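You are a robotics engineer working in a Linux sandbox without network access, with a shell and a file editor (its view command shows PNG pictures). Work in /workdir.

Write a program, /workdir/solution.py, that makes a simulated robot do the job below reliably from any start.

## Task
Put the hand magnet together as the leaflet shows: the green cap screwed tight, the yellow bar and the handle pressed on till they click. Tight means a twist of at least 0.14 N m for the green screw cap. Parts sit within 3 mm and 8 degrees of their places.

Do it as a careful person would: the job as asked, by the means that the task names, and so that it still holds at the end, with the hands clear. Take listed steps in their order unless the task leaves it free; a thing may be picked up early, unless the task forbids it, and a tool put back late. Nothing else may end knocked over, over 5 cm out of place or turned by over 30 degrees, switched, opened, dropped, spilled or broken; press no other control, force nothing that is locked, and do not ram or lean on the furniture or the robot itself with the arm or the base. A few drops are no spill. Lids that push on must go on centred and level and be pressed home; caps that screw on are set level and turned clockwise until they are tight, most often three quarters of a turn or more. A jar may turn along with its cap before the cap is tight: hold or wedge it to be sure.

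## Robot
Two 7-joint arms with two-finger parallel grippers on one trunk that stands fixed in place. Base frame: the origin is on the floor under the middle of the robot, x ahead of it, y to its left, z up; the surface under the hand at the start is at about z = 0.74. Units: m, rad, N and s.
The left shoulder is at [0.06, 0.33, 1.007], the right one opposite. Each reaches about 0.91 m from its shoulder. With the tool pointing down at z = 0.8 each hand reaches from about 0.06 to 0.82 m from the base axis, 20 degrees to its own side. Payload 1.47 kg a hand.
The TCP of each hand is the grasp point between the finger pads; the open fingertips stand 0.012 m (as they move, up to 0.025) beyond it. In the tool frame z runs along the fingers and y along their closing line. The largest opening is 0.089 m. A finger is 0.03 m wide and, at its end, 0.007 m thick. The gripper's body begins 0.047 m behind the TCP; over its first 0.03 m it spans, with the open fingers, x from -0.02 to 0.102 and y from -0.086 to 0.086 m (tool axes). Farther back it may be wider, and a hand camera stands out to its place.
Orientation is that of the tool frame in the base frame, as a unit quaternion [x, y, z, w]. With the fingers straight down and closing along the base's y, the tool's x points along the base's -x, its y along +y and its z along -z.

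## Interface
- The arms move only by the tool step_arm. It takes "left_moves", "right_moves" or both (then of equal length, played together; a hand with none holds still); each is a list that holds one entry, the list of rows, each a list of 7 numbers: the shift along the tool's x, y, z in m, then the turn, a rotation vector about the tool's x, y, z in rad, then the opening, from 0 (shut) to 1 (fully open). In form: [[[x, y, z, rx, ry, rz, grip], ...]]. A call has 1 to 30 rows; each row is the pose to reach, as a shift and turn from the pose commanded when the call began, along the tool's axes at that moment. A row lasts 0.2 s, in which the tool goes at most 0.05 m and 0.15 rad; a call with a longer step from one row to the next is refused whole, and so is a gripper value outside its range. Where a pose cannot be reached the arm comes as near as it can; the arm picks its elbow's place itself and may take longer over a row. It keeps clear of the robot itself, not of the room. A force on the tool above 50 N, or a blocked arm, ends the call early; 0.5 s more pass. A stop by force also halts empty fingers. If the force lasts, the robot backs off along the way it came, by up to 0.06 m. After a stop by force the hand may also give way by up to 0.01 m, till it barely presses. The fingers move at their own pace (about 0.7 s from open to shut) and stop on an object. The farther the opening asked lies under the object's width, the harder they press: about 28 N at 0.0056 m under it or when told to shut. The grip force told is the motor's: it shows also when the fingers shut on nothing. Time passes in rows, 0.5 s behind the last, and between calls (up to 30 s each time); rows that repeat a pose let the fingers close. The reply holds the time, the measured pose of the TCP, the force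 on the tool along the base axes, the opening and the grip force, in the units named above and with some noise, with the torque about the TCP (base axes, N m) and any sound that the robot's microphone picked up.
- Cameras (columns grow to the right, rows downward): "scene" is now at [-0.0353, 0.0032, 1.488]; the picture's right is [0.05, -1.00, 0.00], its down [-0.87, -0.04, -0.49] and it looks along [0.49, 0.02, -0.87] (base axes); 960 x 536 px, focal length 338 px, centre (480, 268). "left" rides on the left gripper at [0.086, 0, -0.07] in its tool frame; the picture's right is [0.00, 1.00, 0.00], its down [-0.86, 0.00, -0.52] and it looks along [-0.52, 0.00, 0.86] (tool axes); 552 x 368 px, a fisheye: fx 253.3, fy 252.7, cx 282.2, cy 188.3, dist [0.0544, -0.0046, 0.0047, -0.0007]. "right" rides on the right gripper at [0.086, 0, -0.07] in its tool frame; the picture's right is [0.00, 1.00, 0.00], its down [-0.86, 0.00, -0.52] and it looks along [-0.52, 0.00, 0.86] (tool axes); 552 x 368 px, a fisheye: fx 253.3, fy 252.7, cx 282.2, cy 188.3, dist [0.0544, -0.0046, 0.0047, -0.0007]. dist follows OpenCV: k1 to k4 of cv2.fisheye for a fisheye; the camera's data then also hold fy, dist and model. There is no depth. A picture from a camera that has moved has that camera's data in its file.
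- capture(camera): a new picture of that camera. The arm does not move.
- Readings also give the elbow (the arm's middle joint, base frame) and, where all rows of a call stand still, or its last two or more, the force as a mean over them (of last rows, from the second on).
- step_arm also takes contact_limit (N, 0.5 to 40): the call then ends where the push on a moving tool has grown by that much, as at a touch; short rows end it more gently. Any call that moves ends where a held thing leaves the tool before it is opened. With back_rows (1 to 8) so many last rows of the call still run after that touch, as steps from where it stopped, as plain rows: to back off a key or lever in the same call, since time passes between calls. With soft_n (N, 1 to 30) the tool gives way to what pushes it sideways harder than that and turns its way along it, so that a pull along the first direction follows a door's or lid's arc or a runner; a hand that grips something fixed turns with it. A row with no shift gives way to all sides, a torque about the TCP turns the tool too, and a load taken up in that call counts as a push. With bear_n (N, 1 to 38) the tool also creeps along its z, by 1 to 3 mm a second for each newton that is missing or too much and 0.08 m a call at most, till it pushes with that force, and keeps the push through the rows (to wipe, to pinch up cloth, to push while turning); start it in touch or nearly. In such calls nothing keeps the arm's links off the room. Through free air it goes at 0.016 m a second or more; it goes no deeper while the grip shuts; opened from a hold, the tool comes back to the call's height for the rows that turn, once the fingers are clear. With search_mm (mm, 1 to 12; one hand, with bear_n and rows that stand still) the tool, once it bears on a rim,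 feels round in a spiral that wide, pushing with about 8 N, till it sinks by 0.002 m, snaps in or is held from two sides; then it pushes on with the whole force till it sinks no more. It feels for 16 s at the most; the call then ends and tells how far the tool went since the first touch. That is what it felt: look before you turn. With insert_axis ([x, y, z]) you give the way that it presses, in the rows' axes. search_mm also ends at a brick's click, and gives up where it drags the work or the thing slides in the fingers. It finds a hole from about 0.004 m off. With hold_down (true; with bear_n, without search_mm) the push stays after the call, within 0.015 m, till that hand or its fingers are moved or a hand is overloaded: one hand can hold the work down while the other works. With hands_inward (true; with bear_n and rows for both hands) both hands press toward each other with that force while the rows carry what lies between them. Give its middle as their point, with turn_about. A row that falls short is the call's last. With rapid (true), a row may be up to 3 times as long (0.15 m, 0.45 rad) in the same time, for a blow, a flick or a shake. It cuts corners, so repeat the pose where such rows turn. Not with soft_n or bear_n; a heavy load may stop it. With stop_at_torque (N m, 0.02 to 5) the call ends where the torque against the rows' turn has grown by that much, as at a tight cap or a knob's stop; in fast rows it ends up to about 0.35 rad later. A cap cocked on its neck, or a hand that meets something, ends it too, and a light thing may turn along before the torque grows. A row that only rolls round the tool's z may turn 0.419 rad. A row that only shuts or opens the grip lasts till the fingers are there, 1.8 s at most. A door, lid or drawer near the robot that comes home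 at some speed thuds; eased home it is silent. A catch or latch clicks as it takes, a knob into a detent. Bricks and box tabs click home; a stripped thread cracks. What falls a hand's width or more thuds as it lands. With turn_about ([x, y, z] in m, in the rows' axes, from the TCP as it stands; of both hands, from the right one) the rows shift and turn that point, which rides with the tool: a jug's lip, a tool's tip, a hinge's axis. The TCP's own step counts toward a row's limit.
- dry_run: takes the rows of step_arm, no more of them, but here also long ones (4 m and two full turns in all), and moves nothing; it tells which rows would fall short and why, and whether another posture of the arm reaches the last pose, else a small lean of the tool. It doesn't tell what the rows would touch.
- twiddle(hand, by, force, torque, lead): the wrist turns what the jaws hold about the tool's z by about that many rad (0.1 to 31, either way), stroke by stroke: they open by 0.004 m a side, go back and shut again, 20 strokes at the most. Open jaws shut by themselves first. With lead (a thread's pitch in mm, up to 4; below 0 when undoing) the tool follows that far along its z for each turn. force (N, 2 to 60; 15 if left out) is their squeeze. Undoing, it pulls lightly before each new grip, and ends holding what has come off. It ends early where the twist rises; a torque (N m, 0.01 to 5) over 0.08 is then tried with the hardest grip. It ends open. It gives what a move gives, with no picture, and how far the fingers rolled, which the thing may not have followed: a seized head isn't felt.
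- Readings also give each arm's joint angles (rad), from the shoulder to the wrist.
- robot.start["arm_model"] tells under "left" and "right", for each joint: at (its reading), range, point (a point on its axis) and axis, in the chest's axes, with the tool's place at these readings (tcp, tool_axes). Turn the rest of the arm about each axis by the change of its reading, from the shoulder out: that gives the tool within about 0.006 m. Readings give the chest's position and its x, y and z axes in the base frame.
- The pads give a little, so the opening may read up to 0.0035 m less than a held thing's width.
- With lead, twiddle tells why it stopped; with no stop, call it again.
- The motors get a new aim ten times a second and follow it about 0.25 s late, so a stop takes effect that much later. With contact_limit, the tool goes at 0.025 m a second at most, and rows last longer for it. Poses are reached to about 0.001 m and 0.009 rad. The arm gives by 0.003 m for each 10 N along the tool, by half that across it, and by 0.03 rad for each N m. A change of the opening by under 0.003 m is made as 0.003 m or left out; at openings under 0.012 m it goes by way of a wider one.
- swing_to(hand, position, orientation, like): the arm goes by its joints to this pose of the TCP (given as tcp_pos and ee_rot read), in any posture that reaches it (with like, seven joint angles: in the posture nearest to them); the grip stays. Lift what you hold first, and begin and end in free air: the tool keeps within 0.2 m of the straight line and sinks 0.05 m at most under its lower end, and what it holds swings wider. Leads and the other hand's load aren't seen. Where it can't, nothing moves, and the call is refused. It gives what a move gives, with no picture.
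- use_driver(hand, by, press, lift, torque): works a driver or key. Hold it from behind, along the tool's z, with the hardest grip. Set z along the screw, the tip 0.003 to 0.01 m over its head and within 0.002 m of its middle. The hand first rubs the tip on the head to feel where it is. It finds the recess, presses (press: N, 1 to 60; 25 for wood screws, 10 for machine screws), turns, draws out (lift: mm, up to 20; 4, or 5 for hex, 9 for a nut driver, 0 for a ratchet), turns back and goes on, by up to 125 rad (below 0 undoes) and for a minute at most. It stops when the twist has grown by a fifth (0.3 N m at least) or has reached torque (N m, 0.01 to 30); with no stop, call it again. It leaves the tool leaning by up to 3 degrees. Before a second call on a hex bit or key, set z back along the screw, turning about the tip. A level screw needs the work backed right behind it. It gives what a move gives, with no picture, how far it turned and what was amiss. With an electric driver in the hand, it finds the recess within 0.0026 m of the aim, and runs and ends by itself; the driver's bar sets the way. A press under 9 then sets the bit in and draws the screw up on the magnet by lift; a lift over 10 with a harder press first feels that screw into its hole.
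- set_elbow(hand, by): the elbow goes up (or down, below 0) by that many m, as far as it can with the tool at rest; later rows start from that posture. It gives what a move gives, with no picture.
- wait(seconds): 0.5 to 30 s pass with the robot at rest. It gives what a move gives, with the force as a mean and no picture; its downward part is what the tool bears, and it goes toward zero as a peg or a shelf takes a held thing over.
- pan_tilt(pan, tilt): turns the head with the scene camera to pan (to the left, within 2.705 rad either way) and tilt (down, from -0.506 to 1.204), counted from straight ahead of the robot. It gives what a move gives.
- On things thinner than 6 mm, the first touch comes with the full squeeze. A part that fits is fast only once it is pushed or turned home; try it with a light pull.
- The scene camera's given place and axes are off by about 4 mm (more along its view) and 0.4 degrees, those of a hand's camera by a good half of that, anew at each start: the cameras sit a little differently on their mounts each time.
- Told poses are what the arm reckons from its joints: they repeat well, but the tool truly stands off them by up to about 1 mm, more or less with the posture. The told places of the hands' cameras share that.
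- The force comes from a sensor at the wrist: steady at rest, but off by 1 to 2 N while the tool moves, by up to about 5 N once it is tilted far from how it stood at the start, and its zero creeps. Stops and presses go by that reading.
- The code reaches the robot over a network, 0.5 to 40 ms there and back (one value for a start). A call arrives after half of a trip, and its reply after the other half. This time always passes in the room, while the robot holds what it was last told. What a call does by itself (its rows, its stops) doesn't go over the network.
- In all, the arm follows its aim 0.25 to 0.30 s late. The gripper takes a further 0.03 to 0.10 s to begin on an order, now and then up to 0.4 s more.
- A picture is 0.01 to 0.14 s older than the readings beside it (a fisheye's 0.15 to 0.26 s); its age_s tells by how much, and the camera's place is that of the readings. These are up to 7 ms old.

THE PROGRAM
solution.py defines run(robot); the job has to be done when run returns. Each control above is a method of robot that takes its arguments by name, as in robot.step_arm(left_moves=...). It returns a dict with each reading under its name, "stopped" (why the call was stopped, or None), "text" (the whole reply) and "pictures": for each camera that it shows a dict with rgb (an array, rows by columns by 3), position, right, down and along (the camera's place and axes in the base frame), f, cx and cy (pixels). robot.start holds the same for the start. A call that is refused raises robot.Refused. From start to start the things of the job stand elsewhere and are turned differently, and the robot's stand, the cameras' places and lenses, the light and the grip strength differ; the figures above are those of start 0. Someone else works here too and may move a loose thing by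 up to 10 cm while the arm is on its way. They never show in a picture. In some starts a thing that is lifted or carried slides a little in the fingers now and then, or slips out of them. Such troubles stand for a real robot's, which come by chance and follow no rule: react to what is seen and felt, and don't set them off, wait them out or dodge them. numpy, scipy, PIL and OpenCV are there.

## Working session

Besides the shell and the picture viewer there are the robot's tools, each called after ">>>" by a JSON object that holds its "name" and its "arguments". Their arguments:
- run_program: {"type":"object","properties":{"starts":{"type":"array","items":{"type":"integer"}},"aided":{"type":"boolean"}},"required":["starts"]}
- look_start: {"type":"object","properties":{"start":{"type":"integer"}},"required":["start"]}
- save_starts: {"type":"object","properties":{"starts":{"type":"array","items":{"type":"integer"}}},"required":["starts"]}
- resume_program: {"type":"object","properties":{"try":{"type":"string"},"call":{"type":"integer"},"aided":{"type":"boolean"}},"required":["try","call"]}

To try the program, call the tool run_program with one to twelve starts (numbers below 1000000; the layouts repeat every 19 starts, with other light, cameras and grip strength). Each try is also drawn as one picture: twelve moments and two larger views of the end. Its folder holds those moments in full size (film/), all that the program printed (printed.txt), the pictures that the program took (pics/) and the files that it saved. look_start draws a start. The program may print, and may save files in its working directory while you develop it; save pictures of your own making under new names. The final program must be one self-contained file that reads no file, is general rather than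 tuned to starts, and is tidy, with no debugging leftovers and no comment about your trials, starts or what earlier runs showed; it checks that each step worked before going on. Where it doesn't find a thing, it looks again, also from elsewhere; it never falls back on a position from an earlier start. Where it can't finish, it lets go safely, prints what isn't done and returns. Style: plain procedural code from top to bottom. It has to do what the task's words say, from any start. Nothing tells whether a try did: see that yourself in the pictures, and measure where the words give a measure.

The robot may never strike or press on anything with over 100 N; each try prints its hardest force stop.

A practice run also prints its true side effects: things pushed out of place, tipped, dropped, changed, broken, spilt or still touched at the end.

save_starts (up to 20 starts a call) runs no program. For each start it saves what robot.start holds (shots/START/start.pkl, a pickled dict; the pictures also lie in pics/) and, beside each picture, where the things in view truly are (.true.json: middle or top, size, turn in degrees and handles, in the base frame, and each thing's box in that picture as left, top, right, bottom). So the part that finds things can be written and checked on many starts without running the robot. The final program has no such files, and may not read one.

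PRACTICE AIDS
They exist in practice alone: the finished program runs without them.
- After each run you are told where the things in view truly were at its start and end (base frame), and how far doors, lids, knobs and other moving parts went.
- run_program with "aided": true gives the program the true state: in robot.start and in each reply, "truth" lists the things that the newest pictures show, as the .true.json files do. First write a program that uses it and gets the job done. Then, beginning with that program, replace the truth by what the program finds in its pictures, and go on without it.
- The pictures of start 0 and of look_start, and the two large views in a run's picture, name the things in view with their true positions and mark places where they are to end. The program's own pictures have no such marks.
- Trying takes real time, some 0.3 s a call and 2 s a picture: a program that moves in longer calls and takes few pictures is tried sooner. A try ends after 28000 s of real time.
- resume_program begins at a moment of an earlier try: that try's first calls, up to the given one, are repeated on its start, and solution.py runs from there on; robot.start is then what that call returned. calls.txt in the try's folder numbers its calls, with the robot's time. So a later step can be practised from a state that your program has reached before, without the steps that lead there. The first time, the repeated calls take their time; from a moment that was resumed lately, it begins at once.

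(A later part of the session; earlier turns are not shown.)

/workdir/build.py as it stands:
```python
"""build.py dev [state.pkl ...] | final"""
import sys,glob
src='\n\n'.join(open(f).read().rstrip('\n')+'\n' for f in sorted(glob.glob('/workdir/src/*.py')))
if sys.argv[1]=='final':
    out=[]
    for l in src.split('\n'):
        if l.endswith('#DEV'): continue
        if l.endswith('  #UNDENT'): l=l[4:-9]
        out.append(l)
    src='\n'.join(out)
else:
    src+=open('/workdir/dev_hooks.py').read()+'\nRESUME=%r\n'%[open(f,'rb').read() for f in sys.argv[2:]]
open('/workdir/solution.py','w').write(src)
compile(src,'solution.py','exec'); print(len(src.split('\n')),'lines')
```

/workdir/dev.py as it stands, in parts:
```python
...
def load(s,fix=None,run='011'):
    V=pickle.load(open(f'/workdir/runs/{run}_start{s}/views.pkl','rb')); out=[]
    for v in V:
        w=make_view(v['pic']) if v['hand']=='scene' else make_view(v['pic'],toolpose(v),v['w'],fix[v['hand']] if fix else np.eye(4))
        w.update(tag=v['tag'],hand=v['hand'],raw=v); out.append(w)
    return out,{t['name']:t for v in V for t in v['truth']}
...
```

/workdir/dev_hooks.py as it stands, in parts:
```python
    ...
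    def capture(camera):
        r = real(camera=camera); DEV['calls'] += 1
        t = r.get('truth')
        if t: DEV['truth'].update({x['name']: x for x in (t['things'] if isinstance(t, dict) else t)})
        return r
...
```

```bash
cd /workdir && python digest.py 030; grep -v "^  view " runs/030_start79/log.txt | sed -n '/===== bar/,/sitting/p' | cut -c1-230; echo; grep -v "^  view " runs/030_start75/log.txt | sed -n '/===== bar/,/sitting/p' | cut -c1-230 | head -40
```

```text
--- 75 layout 18
   s:cap.77 s:han.70 s:rod.74 s:bar.55 s:mag.53 s:buf.72 s:spr.66
   ROD@37 s:mag.69 [l 15/15] t789 sit.51
   MAGNET@77 [l 0/0] t826 ring1.0/0.0/-1.87
   BUFFER@102 [r 0/0] t826 ring1.0/0.0/-0.83
   SPRING@130 [l 15/15] t827 sit.69
   CAP@159 [l 7/15] t808 sit.68 cap815.7/0.7 TQ cap812.4/1.2
   BAR@220 [l 30/90 aside] s:bar.62 [l 15/75] t850 sit.71 h-60 h-0 SNAP24
   HANDLE@300 [r 3/100] goal.00 t806 sit.68 h-58 h-1 SNAP24 END898s
--- 76 layout 0
   s:cap.79 s:han.66 s:rod.78 s:bar.41 s:mag.57 s:buf.77 s:spr.52
   ROD@36 s:bar.06 s:mag.38 s:bar.43 s:mag.87 s:bar.16 s:mag.74 s:bar.16 s:bar.42 s:bar.43 s:bar.09 s:bar.06 s:bar.43 [l 0/0] STOP(in row 4 (left hand): the held thing left the tool; the commanded pose) LOST s:rod.68 [r 38/60] t788 sit.63
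   MAGNET@219 [r 0/0] t827 ring1.0/0.0/-2.18
   BUFFER@244 [l 0/0] t827 ring0.9/0.0/-1.01
   SPRING@271 [l 0/0] t826 sit.59
   CAP@297 [r 0/0] t808 sit.76 cap815.4/0.3 TQ cap811.5/0.2
   BAR@360 [l 15/75] t852 sit.71 h-59 h1 SNAP17
   HANDLE@409 [r 7/90] t807 sit.64 h-61 h0 SNAP31 END1098s
--- 79 layout 3
   s:cap.82 s:han.65 s:rod.64 s:bar.70 s:mag.87 s:buf.81 s:spr.69
   ROD@37 [l 53/45] hand0.47/0.65 t789 sit.50
   MAGNET@66 [l 0/0] t827 ring1.0/0.0/-1.80
   BUFFER@91 [l 0/0] t826 ring1.0/0.0/-0.83
   SPRING@116 [l 0/0] hand0.44/0.44 t826 sit.62
   CAP@142 [l 0/0] t807 sit.71 cap814.9/0.7 TQ cap810.7/1.3
   BAR@222 [r 15/75] t851 sit.65 h-89 h-0 SNAP24
   HANDLE@272 [r 18/90] t807 sit.70 h-60 h-1 SNAP17 END844s
===== bar after call 222 real 653s
PLAN bar right merit 17.9 pick lean 15 place lean 75 cam up 0.97 heading 180 open 0.057 depth 4.8 aside 12.0 hold 0.015 low 0.846 [ 0.69 -0.02  0.06  2.54  0.18  0.86  0.41] [ 0.32  0.26  0.    2.37  1.72  1.18 -2.61]
    #223 410s step_arm left  [439.2  31.2 908.1] F [-0.2, 0.0, -0.1] T [0.0, -0.03, -0.03] w 0.067 0.0   
    #224 414s swing_to left  [436.7 379.5 994.5] F [0.2, 0.2, -0.1] T [-0.02, 0.03, -0.02] w 0.067 0.2   [ 0.1 -0.3 -0.2  2.3 -0.1  1.2 -0. ]
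    #225 417s swing_to left  [ 219.1  550.  1017.5] F [-0.1, 0.0, 0.1] T [0.0, -0.01, -0.03] w 0.067 0.1   [-0.5 -0.8 -0.3  2.5 -0.2  1.4 -2.3]
    #226 418s step_arm right  [ 222.1 -549.9 1020.8] F [-0.1, 0.6, 0.6] T [-0.08, -0.01, -0.01] w 0.0577 0.0   
    #227 421s swing_to right  [ 362.4 -344.   978.2] F [-0.2, 0.6, 0.5] T [-0.09, -0.05, 0.02] w 0.0577 0.1   [ 0.1 -0.5 -0.1  2.5 -0.   1.3 -0.9]
    #228 424s swing_to right  [283.3 -88.3 913.8] F [-0.1, 0.5, 0.1] T [-0.09, -0.05, 0.03] w 0.0577 0.0   [ 0.7 -0.2  0.   2.4  0.1  1.2  0.4]
    #229 425s step_arm right  [283.3 -88.2 812.7] F [0.1, 0.4, 0.4] T [-0.04, -0.02, 0.0] w 0.0581 0.0   
there 0.68 bar [272.5 -89.7 747.9] tilt 90.0 yaw 102.3 ERR [-1.5 -0.7 -0.1] true tilt 90 yaw 102.0
    #232 430s step_arm right {'contact_limit': 4} [270.4 -91.4 769.1] F [-0.4, 0.6, 0.1] T [-0.08, -0.05, 0.03] w 0.0577 0.0   
there 0.60 bar [273.3 -89.4 748.7] tilt 90.1 yaw 103.0 ERR [-0.7 -0.4  0.7] true tilt 90 yaw 102.0
    #235 432s step_arm right  [269.7 -91.3 769.1] F [-0.3, 0.6, 0.2] T [-0.08, -0.04, 0.03] w 0.0577 0.0   
    #236 433s step_arm right  [269.7 -91.3 769.2] F [-0.4, 0.5, 0.3] T [-0.07, -0.05, 0.03] w 0.0422 28.0   
    #237 436s step_arm right  [269.4 -90.8 917.6] F [-0.6, 0.5, 0.3] T [-0.05, -0.11, 0.0] w 0.0422 27.9   
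    #238 438s swing_to right  [287.3  12.1 916.4] F [-1.4, 1.8, -0.1] T [-0.16, -0.15, 0.0] w 0.0422 27.6   [ 0.6 -0.   0.   2.4  1.   1.2 -1. ]
    #239 441s swing_to right  [440.7  38.3 922.3] F [-0.6, 2.6, 0.2] T [-0.13, -0.04, -0.09] w 0.0422 28.1   [ 0.5  0.2 -0.1  2.3  1.8  1.1 -2.5]
    #240 442s step_arm right  [440.9  38.7 886.8] F [-0.6, 2.6, 0.4] T [-0.16, -0.05, -0.09] w 0.0422 28.5   
in hand bar [0.69 0.74] [-0.4  0.1 -0. ][ 0.3 -2.6 -0. ]
held bar [439.6  60.3 891. ] tilt 2.5 yaw -179.5 ERR [-0.4  0.3 -0. ] true tilt 0 yaw -180.0
goal 0.61 rod [439.9  29.5 807. ] tilt 0.0 yaw 135.2 ERR [-0.1  0.5 -0. ] true tilt 0 yaw 95.0
    #243 445s step_arm right  [441.1   8.6 885.8] F [-0.5, 2.7, 0.3] T [-0.13, -0.04, -0.07] w 0.0422 28.1   
    #244 446s step_arm right {'contact_limit': 4} [441.2   8.3 878.5] F [-0.5, 2.7, 0.4] T [-0.15, -0.04, -0.07] w 0.0422 27.9   
    #245 450s step_arm right {'contact_limit': 3} [441.1   8.  856.3] F [-0.7, 2.4, 1.5] T [-0.14, -0.04, -0.07] w 0.0422 27.7  stopped in row 18 (right hand): the force on the tool changed by as much as was asked; the commanded p
thread bar 0.0 0.0 foot 0.8512 low 0.8460
    #246 451s step_arm right  [441.1   7.9 856.2] F [-0.4, 2.7, 0.4] T [-0.15, -0.03, -0.07] w 0.0488 0.1   
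    #247 452s step_arm right  [440.8 -36.  865.9] F [-0.6, 2.8, 0.2] T [-0.11, -0.02, -0.08] w 0.0488 0.1   
    #248 453s step_arm right  [440.9 -36.  866. ] F [-0.6, 2.7, 0.4] T [-0.13, -0.03, -0.08] w 0.0659 0.0   
    #249 455s step_arm right  [441.  -35.6 926.9] F [-0.4, 2.8, 0.5] T [-0.15, -0.02, -0.07] w 0.0659 0.0   
    #250 457s swing_to right  [377.5  -7.5 884.3] F [-1.1, 1.8, -0.3] T [-0.19, -0.12, 0.04] w 0.0659 0.1   [ 0.5  0.2  0.   2.2  0.8  1.1 -1.3]
    #251 459s swing_to right  [441.1  29.2 918.8] F [-0.3, 0.4, 0.4] T [-0.05, -0.05, 0.0] w 0.0659 0.1   [ 0.7  0.2  0.1  1.9 -0.   1.   0. ]
sitting 0.65 bar [440.5  28.7 860.9] tilt 2.6 yaw 178.9 ERR [-0.5 -0.3 -0.1] true tilt 0 yaw 180.0

===== bar after call 220 real 630s
PLAN bar left merit 9.7 pick lean 30 place lean 90 cam up 0.00 heading -999 open 0.028 depth 1.6 aside 8.0 hold 0.010 low 0.871 [ 1.1   0.78  0.    1.37 -0.53  1.22 -1.  ] None
    #221 408s step_arm left  [438.9  78.9 862.6] F [0.2, 0.0, -0.1] T [0.0, 0.02, 0.01] w 0.0271 0.2   
    #222 409s step_arm left  [439.3  78.8 913.9] F [0.4, 0.0, 0.0] T [0.0, 0.05, 0.01] w 0.0271 0.1   
    #223 412s swing_to left  [452.2 -42.9 919.8] F [-0.5, 0.2, -0.7] T [0.0, -0.07, -0.01] w 0.0271 0.0   [ 0.8  0.3  0.   1.7 -0.3  1.2  0.6]
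    #224 414s swing_to left  [ 425.3 -166.1  918. ] F [-0.9, -0.3, -1.0] T [0.09, -0.17, -0.03] w 0.0271 0.0   [ 1.1  0.7  0.   1.3 -0.5  1.4 -1.1]
    #225 416s step_arm left  [ 425.9 -166.1  820.9] F [-0.8, 0.0, -0.7] T [0.03, -0.15, -0.05] w 0.0271 0.0   
neighbour handle 0.63
there 0.57 bar [ 443.2 -143.6  757.2] tilt 90.0 yaw 43.7 ERR [-3.8  2.4  0.2] true tilt 90 yaw 45.0
    #228 421s step_arm left {'contact_limit': 4} [ 442.6 -147.3  782. ] F [-0.5, -0.3, -1.1] T [0.08, -0.13, -0.01] w 0.0271 0.0   
neighbour handle 0.58
there 0.61 bar [ 444.2 -143.7  757.5] tilt 90.1 yaw 43.0 ERR [-2.8  2.3  0.5] true tilt 90 yaw 45.0
    #231 423s step_arm left  [ 442.3 -147.7  782. ] F [-0.5, -0.1, -1.2] T [0.07, -0.14, -0.03] w 0.0271 0.2   
    #232 424s step_arm left  [ 443.1 -147.9  782.3] F [-0.4, -0.1, -1.2] T [0.07, -0.13, -0.01] w 0.02 28.0   
    #233 426s step_arm left  [ 443.1 -148.7  922.3] F [-0.9, -0.1, -1.6] T [0.07, -0.2, -0.04] w 0.02 28.0   
    #234 428s swing_to left  [352.2 271.6 923.6] F [-0.5, 0.2, -0.3] T [-0.02, -0.06, -0.02] w 0.02 27.9   [ 0.5 -0.1 -0.1  2.3 -0.2  1.4 -0.4]
    #235 430s step_arm left  [353.4 271.6 808.7] F [-0.3, -0.2, -0.1] T [0.02, -0.05, -0.02] w 0.02 28.1   
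    #236 433s step_arm left {'contact_limit': 3} [352.9 271.8 782.4] F [-0.5, 0.3, 0.4] T [-0.03, -0.04, -0.01] w 0.0196 27.7  stopped in row 16 (left hand): the force on the tool changed by as much as was asked; the commanded pos
    #237 434s step_arm left  [352.9 271.9 782.4] F [-0.4, 0.2, -0.1] T [-0.04, -0.05, -0.01] w 0.0283 0.1   
    #238 436s step_arm left  [368.4 255.4 822.3] F [-0.4, 0.2, -0.1] T [-0.03, -0.05, -0.01] w 0.0283 0.1   
    #239 437s step_arm left  [368.5 255.5 821.9] F [-0.5, 0.2, 0.0] T [-0.03, -0.07, -0.01] w 0.0205 0.1   
    #240 439s step_arm left  [367.8 255.2 919.8] F [-0.5, 0.3, -0.2] T [-0.03, -0.05, -0.01] w 0.0205 0.0   
    #241 441s swing_to left  [358.1 267.  926.4] F [0.1, 0.2, 0.0] T [-0.04, 0.0, 0.01] w 0.0205 0.0   [ 0.3 -0.3 -0.   2.5 -0.1  1.2  1. ]
    #242 443s swing_to left  [351.8 277.2 931.5] F [0.5, 0.4, 0.0] T [-0.06, 0.06, 0.01] w 0.0205 0.1   [ 0.2 -0.6 -0.1  2.7 -0.   1.1  2.4]
    #245 447s step_arm left  [351.1 276.7 930.8] F [0.4, 0.2, 0.0] T [-0.03, 0.04, 0.01] w 0.0205 0.0   
    #248 452s step_arm left  [351.6 276.9 930.9] F [0.6, 0.2, -0.1] T [-0.04, 0.08, 0.01] w 0.0205 0.0   
    #251 456s step_arm left  [351.9 276.8 931.4] F [0.5, 0.2, 0.1] T [-0.03, 0.06, 0.01] w 0.0205 0.0   
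search 0.62 bar [348.  275.1 758.9] tilt 90.0 yaw 133.0 ERR [-3.   0.1  1.9] true tilt 90 yaw 133.0
PLAN bar left merit 19.8 pick lean 15 place lean 75 cam up 0.97 heading 150 open 0.057 depth 6.1 aside 8.0 hold 0.015 low 0.846 [ 0.15 -0.16 -0.11  2.66  0.23  0.84  0.63] [ 1.11  0.58 -0.    1.84 -0.96  1.73  2.55]
    #254 463s step_arm left  [351.9 276.6 931.4] F [0.5, 0.2, 0.0] T [-0.03, 0.07, 0.01] w 0.0573 0.0   
    #255 465s swing_to left  [354.9 279.8 922.1] F [0.6, 0.0, 0.2] T [-0.01, 0.07, 0.02] w 0.0573 0.2   [ 0.2 -0.5 -0.1  2.6  0.1  1.1 -0.8]
    #256 468s swing_to left  [359.4 283.1 914.3] F [1.1, 0.1, 0.1] T [-0.01, 0.14, -0.02] w 0.0573 0.2   [ 0.1 -0.4 -0.1  2.5  0.2  1.2  0.7]
    #257 469s step_arm left  [358.6 283.4 821.6] F [1.1, 0.1, 0.5] T [0.0, 0.14, -0.01] w 0.0573 0.1   
there 0.63 bar [347.9 274.2 758.4] tilt 90.0 yaw 133.3 ERR [-3.1 -0.8  1.4] true tilt 90 yaw 133.0
    #260 474s step_arm left {'contact_limit': 4} [351.2 275.1 779.1] F [1.2, 0.0, 0.2] T [0.01, 0.16, -0.01] w 0.0573 0.1   
there 0.51 bar [347.5 274.1 757.5] tilt 90.1 yaw 133.9 ERR [-3.5 -0.9  0.5] true tilt 90 yaw 133.0
    #263 476s step_arm left  [351.3 275.3 779.2] F [1.3, 0.0, 0.4] T [0.01, 0.17, -0.02] w 0.0573 0.2   
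    #264 477s step_arm left  [351.3 275.3 779.3] F [1.3, 0.0, 0.4] T [0.01, 0.17, -0.02] w 0.0421 27.2   
    #265 479s step_arm left  [350.  275.2 920.2] F [1.3, 0.0, 0.2] T [0.01, 0.17, -0.02] w 0.0421 27.7   
    #266 482s swing_to left  [381.2 243.  903.7] F [-0.8, 0.1, -0.5] T [0.02, -0.08, -0.06] w 0.0421 27.8   [ 0.6  0.  -0.   2.2 -0.4  1.4  1.6]
```

```bash
cd /workdir && cat > solution.py <<'EOF'
def run(robot):
    print(robot.start["text"])
    r = robot.capture(camera="scene")
    t = r.get("truth"); t = t["things"] if isinstance(t, dict) else t
    print([(x["name"], x["centre"]) for x in t if "bar" in x["name"]])
    robot.capture(camera="right")
EOF
```

```text
(no output)
```

>>> {"name": "resume_program", "arguments": {"try": "029_start79", "call": 252, "aided": true}}

```text
start 79: the program ran to its end; ended at 455 s after 2 calls; force stops 0; side effects: hm bar on the floor; picture: runs/031_start79/film.png
truly, at the start (base frame, m): brass pull rod middle [0.368, 0.4, 0.752], turned -171.0 degrees; ring magnet middle [0.467, 0.277, 0.755], turned 70.0 degrees; buffer ring middle [0.37, 0.099, 0.753], turned 165.0 degrees; return spring middle [0.467, -0.032, 0.765], turned 142.0 degrees; green screw cap middle [0.332, 0.006, 0.757], turned -106.0 degrees; yellow release bar middle [0.274, -0.089, 0.748], turned 102.0 degrees; bow handle middle [0.45, -0.219, 0.764], turned 10.0 degrees; magnet can middle [0.44, 0.03, 0.782], turned -90.0 degrees; magnet work board middle [0.41, 0.03, 0.754], turned -90.0 degrees; hand magnet leaflet middle [0.686, -0.025, 0.873], turned -98.0 degrees
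truly, at the end (base frame, m): brass pull rod middle [0.441, 0.029, 0.807], turned 93.0 degrees; ring magnet middle [0.441, 0.028, 0.764], turned 82.0 degrees; buffer ring middle [0.441, 0.029, 0.774], turned 118.0 degrees; return spring middle [0.442, 0.029, 0.795], turned 151.0 degrees; green screw cap middle [0.441, 0.029, 0.811], turned -103.0 degrees; yellow release bar middle [0.458, -0.127, 0.01], turned 140.0 degrees; bow handle middle [0.451, -0.22, 0.764], turned 10.0 degrees; bright steel tab middle [0.575, -0.539, 0.764], turned -90.0 degrees; rusty reject tab middle [0.575, -0.503, 0.764], turned -90.0 degrees; black plastic sleeve middle [0.575, -0.467, 0.761], turned -90.0 degrees
clock: 454.4
left_tcp_pos: [0.2207, 0.5494, 1.0173]
left_ee_rot: [0.708, -0.706, 0.002, -0.001]
left_force: [0.1, -0.1, 0.1]
left_wrist_torque: [0.01, 0.01, -0.02]
left_opening: 0.067
left_finger_force: 0.1
left_joint angles: [-0.489, -0.777, -0.332, 2.503, -0.23, 1.391, -2.255]
left_elbow: [-0.098, 0.2649, 1.2509]
right_tcp_pos: [0.2214, -0.55, 1.0199]
right_ee_rot: [0.708, 0.706, 0.0, -0.001]
right_force: [-0.1, 0.7, 0.4]
right_wrist_torque: [-0.09, -0.01, 0.01]
right_opening: 0.0
right_finger_force: 23.0
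right_joint angles: [-0.476, -0.771, -0.337, 2.491, -0.236, 1.401, -2.25]
right_elbow: [-0.0979, -0.268, 1.2519]
chest position: [0.0, -0.0001, 1.007]
chest axes: [[1.0, -0.0001, 0.0], [0.0001, 1.0, 0.0], [0.0, 0.0, 1.0]]
head pan, tilt: [0.0, 1.0]
[('yellow release bar', [0.458, -0.127, 0.01])]
```

```bash
cd /workdir && python - <<'EOF'
from PIL import Image
import json
ims=[Image.open('runs/029_start79/pics/%s_right.png'%n).convert('RGB') for n in ('277','281')]
W=Image.new('RGB',(1104+0,368+500))
for k,i in enumerate(ims):
    W.paste(i,(552*k,0)); W.paste(i.crop((182,110,382,291)).resize((552,500),Image.BICUBIC),(552*k,368))
W.save('v.png')
for n in ('277','281'): print(json.load(open('runs/029_start79/pics/%s_right.json'%n)))
EOF
cat > solution.py <<'EOF'
def run(robot):
    print(robot.start["text"])
    for cam in ("scene", "right"):
        r = robot.capture(camera=cam)
        t = r.get("truth"); t = t["things"] if isinstance(t, dict) else t
        print([(x["name"], x["centre"], x["tilt"], x["yaw"]) for x in t if "bar" in x["name"]])
EOF
```

```text
{'position': [0.3823, -0.0658, 0.8578], 'right': [0.2185, -0.9758, 0.0071], 'down': [-0.6773, -0.1465, 0.721], 'along': [-0.7024, -0.1624, -0.693], 'f': 253.3, 'cx': 282.2, 'cy': 188.3, 'fy': 252.7, 'dist': [0.0544, -0.0046, 0.0047, -0.0007], 'model': 'fisheye', 'age_s': 0.208}
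{'position': [0.3703, -0.0685, 0.8145], 'right': [0.2102, -0.9776, 0.0072], 'down': [-0.6787, -0.1407, 0.7208], 'along': [-0.7037, -0.1564, -0.6931], 'f': 253.3, 'cx': 282.2, 'cy': 188.3, 'fy': 252.7, 'dist': [0.0544, -0.0046, 0.0047, -0.0007], 'model': 'fisheye', 'age_s': 0.22}
```

View /workdir/v.png

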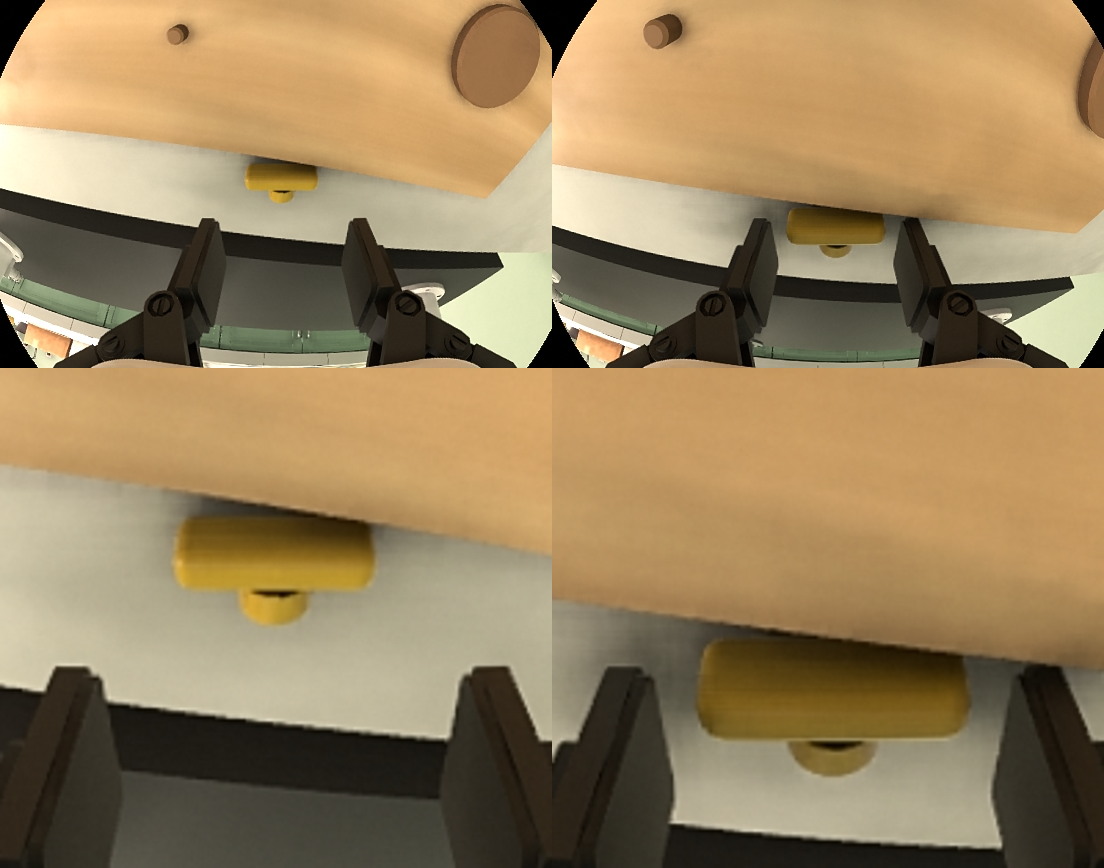

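>>> {"name": "resume_program", "arguments": {"try": "029_start79", "call": 249, "aided": true}}

```text
start 79: the program ran to its end; ended at 450 s after 2 calls; force stops 0; side effects: hm bar is still touched; picture: runs/032_start79/film.png
truly, at the start (base frame, m): brass pull rod middle [0.368, 0.4, 0.752], turned -171.0 degrees; ring magnet middle [0.467, 0.277, 0.755], turned 70.0 degrees; buffer ring middle [0.37, 0.099, 0.753], turned 165.0 degrees; return spring middle [0.467, -0.032, 0.765], turned 142.0 degrees; green screw cap middle [0.332, 0.006, 0.757], turned -106.0 degrees; yellow release bar middle [0.274, -0.089, 0.748], turned 102.0 degrees; bow handle middle [0.45, -0.219, 0.764], turned 10.0 degrees; magnet can middle [0.44, 0.03, 0.782], turned -90.0 degrees; magnet work board middle [0.41, 0.03, 0.754], turned -90.0 degrees; hand magnet leaflet middle [0.686, -0.025, 0.873], turned -98.0 degrees
truly, at the end (base frame, m): brass pull rod middle [0.441, 0.029, 0.807], turned 93.0 degrees; ring magnet middle [0.441, 0.028, 0.764], turned 82.0 degrees; buffer ring middle [0.441, 0.029, 0.774], turned 118.0 degrees; return spring middle [0.442, 0.029, 0.795], turned 151.0 degrees; green screw cap middle [0.441, 0.029, 0.811], turned -103.0 degrees; yellow release bar middle [0.284, 0.03, 0.905], turned 158.0 degrees; bow handle middle [0.451, -0.22, 0.764], turned 10.0 degrees; magnet can middle [0.441, 0.029, 0.782], turned -91.0 degrees; magnet work board middle [0.411, 0.029, 0.754], turned -90.0 degrees; hand magnet leaflet middle [0.686, -0.025, 0.873], turned -98.0 degrees
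clock: 449.7
left_tcp_pos: [0.2205, 0.5497, 1.0173]
left_ee_rot: [0.708, -0.706, 0.002, -0.001]
left_force: [0.0, 0.0, 0.1]
left_wrist_torque: [0.0, -0.01, -0.01]
left_opening: 0.067
left_finger_force: 0.1
left_joint angles: [-0.489, -0.777, -0.332, 2.503, -0.232, 1.389, -2.257]
left_elbow: [-0.098, 0.2649, 1.2509]
right_tcp_pos: [0.2888, 0.0123, 0.9164]
right_ee_rot: [0.79, 0.451, -0.078, -0.408]
right_force: [-1.6, 1.5, 0.0]
right_wrist_torque: [-0.15, -0.18, -0.04]
right_opening: 0.0422
right_finger_force: 28.1
right_joint angles: [0.571, -0.031, 0.01, 2.384, 0.955, 1.166, -1.03]
right_elbow: [0.0961, -0.306, 1.3019]
chest position: [0.0, -0.0001, 1.007]
chest axes: [[1.0, 0.0, 0.0], [0.0, 1.0, 0.0], [0.0, 0.0, 1.0]]
head pan, tilt: [0.0, 1.0]
[('yellow release bar', [0.284, 0.03, 0.906], 66, 158.0)]
[('yellow release bar', [0.284, 0.03, 0.905], 66, 158.0)]
```

```bash
cd /workdir && cat > solution.py <<'EOF'
import numpy as np
from scipy.spatial.transform import Rotation
def show(robot, r, tag):
    c = robot.capture(camera="right")
    t = c.get("truth"); t = t["things"] if isinstance(t, dict) else t
    R = Rotation.from_quat(r["right_ee_rot"]).as_matrix()
    for x in t:
        if "bar" in x["name"]:
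            print(tag, r["clock"], r["right_tcp_pos"], r["right_opening"], r["right_finger_force"], "in tool", np.round(R.T @ (np.array(x["centre"]) - r["right_tcp_pos"]) * 1e3, 1), x["centre"], x["tilt"], x["yaw"], r["stopped"], r.get("heard"))
            return
    print(tag, r["clock"], r["right_tcp_pos"], r["right_opening"], "not seen", r["stopped"], r.get("heard"))
def run(robot):
    r = robot.start
    show(robot, r, "start")
    for k in range(3):
        r = robot.wait(seconds=1)
        show(robot, r, "wait")
    a = np.radians(15)
    z = np.array([0, np.cos(a), -np.sin(a)]); x = np.array([0, np.sin(a), np.cos(a)])
    goal = np.array([x, np.cross(z, x), z]).T
    r = robot.swing_to(hand="right", position=[0.4407, 0.0383, 0.9223], orientation=Rotation.from_matrix(goal).as_quat().tolist(), like=[0.5, 0.2, -0.1, 2.3, 1.8, 1.1, -2.5])
    show(robot, r, "swung")
EOF
```

```text
(no output)
```

>>> {"name": "resume_program", "arguments": {"try": "029_start79", "call": 249, "aided": true}}

```text
start 79: the program ran to its end; ended at 457 s after 9 calls; force stops 0; side effects: hm bar is still touched; picture: runs/033_start79/film.png
truly, at the start (base frame, m): brass pull rod middle [0.368, 0.4, 0.752], turned -171.0 degrees; ring magnet middle [0.467, 0.277, 0.755], turned 70.0 degrees; buffer ring middle [0.37, 0.099, 0.753], turned 165.0 degrees; return spring middle [0.467, -0.032, 0.765], turned 142.0 degrees; green screw cap middle [0.332, 0.006, 0.757], turned -106.0 degrees; yellow release bar middle [0.274, -0.089, 0.748], turned 102.0 degrees; bow handle middle [0.45, -0.219, 0.764], turned 10.0 degrees; magnet can middle [0.44, 0.03, 0.782], turned -90.0 degrees; magnet work board middle [0.41, 0.03, 0.754], turned -90.0 degrees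; hand magnet leaflet middle [0.686, -0.025, 0.873], turned -98.0 degrees
truly, at the end (base frame, m): brass pull rod middle [0.441, 0.029, 0.807], turned 93.0 degrees; green screw cap middle [0.441, 0.029, 0.811], turned -103.0 degrees; yellow release bar middle [0.441, 0.059, 0.925], turned -180.0 degrees; bow handle middle [0.451, -0.22, 0.764], turned 10.0 degrees; magnet can middle [0.441, 0.029, 0.782], turned -91.0 degrees; magnet work board middle [0.411, 0.029, 0.754], turned -90.0 degrees; hand magnet leaflet middle [0.686, -0.025, 0.873], turned -98.0 degrees
start 449.7 [0.2888, 0.0123, 0.9164] 0.0422 28.1 in tool [ 8.4 -0.3 19.3] [0.284, 0.03, 0.906] 66 158.0 None None
wait 451.2 [0.2884, 0.0122, 0.9163] 0.0422 27.8 in tool [ 7.9 -0.1 20.3] [0.283, 0.03, 0.905] 66 158.0 None None
wait 452.8 [0.2884, 0.0122, 0.9163] 0.0422 27.8 in tool [ 7.9 -0.1 20.3] [0.283, 0.03, 0.905] 66 158.0 None None
wait 454.3 [0.2884, 0.0122, 0.9163] 0.0422 28.3 in tool [ 7.9 -0.1 20.3] [0.283, 0.03, 0.905] 66 158.0 None None
swung 456.8 [0.4407, 0.038, 0.9229] 0.0422 28.1 in tool [ 7.4  0.3 19.8] [0.441, 0.059, 0.925] 0 -180.0 None None
```

```bash
cd /workdir && python build.py final && md5sum solution.py solution_final1.py && wc -l solution.py && ls
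```

```text
1430 lines
b59c8ec793caba474361619e8c8e8b88  solution.py
b59c8ec793caba474361619e8c8e8b88  solution_final1.py
1429 solution.py
build.py
cases.pkl
cases.py
dev.py
dev_hooks.py
digest.py
e1.py
ed.py
fix.pkl
geo.py
layouts.py
layouts2.py
lib0.py
lib1.py
m0.png
m1.png
m2.png
main0.py
main_collect.py
mont.py
o1.txt
o2.txt
ortho.py
pics
poses.pkl
runs
searches.pkl
searches.py
shape.py
shots
show.py
solution.py
solution_021.py
solution_final1.py
src
src_018
src_019
src_027
start0
t1.py
t10.py
t11.py
t12.py
t13.py
t14.py
t15.py
t16.py
t17.py
t18.py
t19.py
t2.py
t20.py
t21.py
t22.py
t23.py
t24.py
t25.py
t26.py
t27.py
t28.py
t29.py
t3.py
t30.py
t31.py
t32.py
t4.py
t40.py
t41.py
t5.py
t6.py
t7.py
t8.py
t9.py
tv.py
upcap.pkl
v.png
v1.png
vw.py
where0.pkl
where1.pkl
where13.pkl
where2.pkl
where3.pkl
where4.pkl
where5.pkl
where6.pkl
where7.pkl
where8.pkl
where9.pkl
```

```bash
cd /workdir && cat src/40_motion.py && wc -l src/*.py
```

```text
# ---------------------------------------------------------------- arms

FULL_OPENING = 0.0889
DOWN = turned(Y, 180)
EASY_JOINTS = np.array([0.5, -0.3, 0, 2.1, 0, 1.2, 0])
JOINT_WEIGHTS = np.array([0.3, 0.3, 1, 0.1, 0.3, 0.3, 0.02])
LONGEST_SWING = np.array([1, 1, 1, 1, 1, 1, 2.5])
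LEAST_ELBOW_BEND = 0.6

link = {}    # the robot, its last reply and the snaps heard
hands = {}   # by side: the arm's model, the pose and opening last asked for, its load, its corrections
where = {}   # the poses of the things that have been found
fitted = []  # the parts that are on or in the can


def arm_poses(side, joints):
    """For rows of joint angles: the tool's poses, the joints' axes and points on these."""
    model = hands[side]["model"]
    T, axes, anchors = np.tile(hands[side]["chest"], (len(joints), 1, 1)), [], []
    for angles, at, axis, point in zip(joints.T, model["at"], model["axis"], model["point"]):
        step = np.tile(np.eye(4), (len(joints), 1, 1))
        step[:, :3, :3] = Rotation.from_rotvec(np.outer(angles - at, unit(np.array(axis)))).as_matrix()
        step[:, :3, 3] = point - step[:, :3, :3] @ point
        T = T @ step
        axes.append(T[:, :3, :3] @ axis)
        anchors.append(T[:, :3, :3] @ point + T[:, :3, 3])
    return T @ frame(*model["tool_axes"], model["tcp"]), np.stack(axes, 1), np.stack(anchors, 1)


def reach_for(side, goals, joints):
    """Joint angles for each goal, found from these, and how awkward they are (huge if out of reach)."""
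    low, high = np.array(hands[side]["model"]["range"]).T
    low[3] = LEAST_ELBOW_BEND
    for count in range(45):
        tools, axes, anchors = arm_poses(side, joints)
        error = np.c_[goals[:, :3, 3] - tools[:, :3, 3],
                      0.3 * turn_of(goals[:, :3, :3] @ tools[:, :3, :3].transpose(0, 2, 1))]
        J = np.concatenate([np.cross(axes, tools[:, None, :3, 3] - anchors), 0.3 * axes], 2)
        cramp = np.maximum(low + 0.45 - joints, 0) - np.maximum(joints - high + 0.45, 0)
        ease = (cramp - 0.3 * JOINT_WEIGHTS * (joints - EASY_JOINTS)) * (np.arange(7) < 6) * (count < 38)
        wanted = error[..., None] - J.transpose(0, 2, 1) @ ease[..., None]
        step = (J @ np.linalg.solve(J.transpose(0, 2, 1) @ J + 1e-4 * np.eye(6), wanted))[..., 0] + ease
        joints = joints + step / np.maximum(1, abs(step).max(1, keepdims=True) / 0.4)
        joints[:, :6] = np.clip(joints[:, :6], low[:6] + 0.05, high[:6] - 0.05)
        joints[:, 6] = (joints[:, 6] + np.pi) % (2 * np.pi) - np.pi
    return joints, (np.square(joints - EASY_JOINTS) @ JOINT_WEIGHTS + 30 * np.square(cramp).sum(1)
                    + 1e3 * (np.linalg.norm(error, axis=1) > 0.002))


def postures(side, goals):
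    """The easiest joint angles for each goal, and how awkward they are."""
    seeds = [[*EASY_JOINTS[:4], *wrist, 0] for wrist in ((0, 1.2), (1.3, 1), (-1.3, 1), (0, -0.6))]
    joints, cost = reach_for(side, np.repeat(goals, 4, 0), np.tile(seeds, (len(goals), 1)))
    best = 4 * np.arange(len(goals)) + cost.reshape(-1, 4).argmin(1)
    return joints[best], cost[best]


def wound_back(side, T, span):
    """T rolled about its z so that the wrist has room for a clockwise roll by span."""
    joints = postures(side, [T])[0][0]
    return T @ pose(turn=Z * (joints[6] * hands[side]["sign"] - span / 2))


def bench(*left_out):
    """The solids of the table and of all that is known to be on it."""
    return placed(TABLE, where["board"]) + [solid for name, T in where.items() if name not in left_out
                                            for solid in placed(MODELS[name]["solids"], T)]


def obstacles(*left_out):
    return bench(*left_out) + placed(LEAFLETS, where["board"]) + TRUNK if "board" in where else TRUNK


def arm_clearance(side, joints, distance):
    """For rows of joint angles, how far forearm and wrist stay from the obstacles."""
    tools, _, anchors = arm_poses(side, joints)
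    ends = np.stack([anchors[:, 3], anchors[:, 5], tools[:, :3, 3] - 0.25 * tools[:, :3, 2]], 1)
    share = np.linspace(0, 1, 10)[:, None, None, None]
    return distance(ends[:, :2] * share + ends[:, 1:] * (1 - share)).min((0, 2)) - 0.06


def hand_skin(width, load=()):
    return np.r_[skin([*fingers(width), *load], 0.006), skin(hand_body(width) + CAMERA_BODY, 0.015)]


def command(name, **arguments):
    link["reply"] = getattr(link["robot"], name)(**arguments)
    link["snaps"] += "snap" in str(link["reply"].get("heard"))
    log_call(name, arguments)  #DEV
    return link["reply"]


def reading(side, key):
    return np.array(link["reply"][f"{side}_{key}"])


def told_tool(side):
    return pose(reading(side, "tcp_pos"), Rotation.from_quat(reading(side, "ee_rot")).as_rotvec())


def tool(side):
    """The tool's pose, corrected by what its camera last saw of the board."""
    return hands[side]["drift"] @ told_tool(side)


def send(side, steps, **options):
    """Plays rows of shift and turn; tells whether they ran to their end."""
    hand, last = hands[side], np.array(steps[-1])
    rows = [[*map(float, step), min(1.0, hand["width"] / FULL_OPENING)] for step in steps]
    stopped = command("step_arm", **{f"{side}_moves": [rows]}, **options)["stopped"]
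    if stopped:
        last *= (np.linalg.inv(hand["aim"]) @ told_tool(side))[:3, 3] @ last[:3] / (last[:3] @ last[:3] + 1e-9)
    hand["aim"] = hand["aim"] @ pose(last[:3], last[3:])
    if "bear_n" in options or not alike(hand["aim"], told_tool(side), 0.002, 1.5):
        hand["aim"] = told_tool(side)
    return not stopped


def glide(side, T, pace=0.03, **options):
    """Moves the tool straight to T, by pace metres a row; tells whether it got there."""
    way = np.linalg.inv(hands[side]["drift"] @ hands[side]["aim"]) @ T
    if alike(way, np.eye(4), 0.0001, 0.05):
        return True
    count = int(min(30, 1 + max(np.linalg.norm(way[:3, 3]) / pace, np.linalg.norm(turn_of(way)) / 0.13)))
    steps = np.outer(np.arange(1, count + 1) / count, np.r_[way[:3, 3], turn_of(way)])
    return send(side, steps, **options) and alike(tool(side), T, 0.005, 3)


def set_fingers(side, width):
    if width != hands[side]["width"]:
        hands[side]["width"] = width
        send(side, np.zeros((2, 6)))


def swing(side, T, joints):
    """Takes the arm to T by its joints, or else straight; tells whether nothing stopped it."""
    told = np.linalg.inv(hands[side]["drift"]) @ T
    try:
        command("swing_to", hand=side, position=told[:3, 3].tolist(), like=joints.tolist(),
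                orientation=Rotation.from_matrix(told[:3, :3]).as_quat().tolist())
        hands[side]["aim"] = told if alike(told, told_tool(side), 0.002, 1.5) else told_tool(side)
    except link["robot"].Refused:
        log("REFUSED swing", side, T[:3, 3], joints, reading(side, "joint angles"), traceback.format_exc().splitlines()[-1])  #DEV
        glide(side, T)
    return not link["reply"]["stopped"]


def joint_path(corners, longest):
    """Rows of joint angles from the first corner on by way of the others, in steps no longer than given."""
    return np.vstack([np.linspace(a, b, 2 + int((abs(b - a) / longest).max()))[1:]
                      for a, b in zip(corners, corners[1:])])


def travel(side, goal, joints=None):
    """Takes the tool and its load up over everything, across and down; tells whether it got to
    the goal. Where no route has room, nothing moves."""
    points, distance = hand_skin(reading(side, "opening"), hands[side]["load"]), distance_to(obstacles())
    top = max([BOARD_Z + 0.07] + [carry(T, MODELS[name]["skin"])[:, 2].max() for name, T in where.items()])
    seeds = np.array([reading(side, "joint angles"), postures(side, [goal])[0][0] if joints is None else joints])
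    routes = []
    for level in top + np.array([0.03, 0.06, 0.1, 0.15]) + 0.1 * (len(where) < 4):
        ends = np.array([nudged(T, Z * max(0, level - carry(T, points)[:, 2].min())) for T in (tool(side), goal)])
        (begin, end), cost = reach_for(side, ends, seeds)
        for bend in (0, 0.3, 0.6, 0.9):
            corners = [begin, (begin + end) / 2 * (1 - bend) + EASY_JOINTS * bend, end] if bend else [begin, end]
            path = joint_path(corners, LONGEST_SWING / 10)
            gap = min(distance(carry(arm_poses(side, path)[0], points)).min(),
                      arm_clearance(side, path, distance).min())
            routes.append((min(gap, 0.02) - (cost.max() > 500), ends, joint_path(corners, LONGEST_SWING)))
    gap, ends, stops = max(routes, key=first)
    log("NOTE gap%.3f" % gap, side, goal[:3, 3]) if gap < 0.012 else None  #DEV
    if gap < 0.002:
        return False
    if not alike(ends[0], tool(side), 0.005, 3) and not glide(side, ends[0]) and link["reply"]["stopped"]:
        return False
    for T, joints in zip([*arm_poses(side, stops)[0][:-1], ends[1]], stops):
        if not swing(side, T, joints):
            return False
    return alike(tool(side), ends[1], 0.02, 10) and glide(side, goal)


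def approach(side, goal, joints=None):
    """Goes straight to a goal that is near, else over the top."""
    return glide(side, goal) if alike(tool(side), goal, 0.07, 20) else travel(side, goal, joints)


def go_to(side, goal):
    """Takes the empty hand to a place that the job can't do without."""
    if not (travel(side, goal) or travel(side, goal)):
        raise RuntimeError(f"the {side} arm found no free way")


def park(side):
    sign = hands[side]["sign"]
    goal = pose((0.22, 0.55 * sign, 1.02)) @ turned(Z, 90 * sign) @ DOWN
    if not alike(tool(side), goal, 0.03, 10):
        travel(side, goal)


def make_way(side):
    park("left" if side == "right" else "right")


  149 src/10_geometry.py
   83 src/20_models.py
  264 src/30_vision.py
  203 src/40_motion.py
  180 src/50_looking.py
  180 src/60_planning.py
  394 src/70_job.py
 1453 total
```

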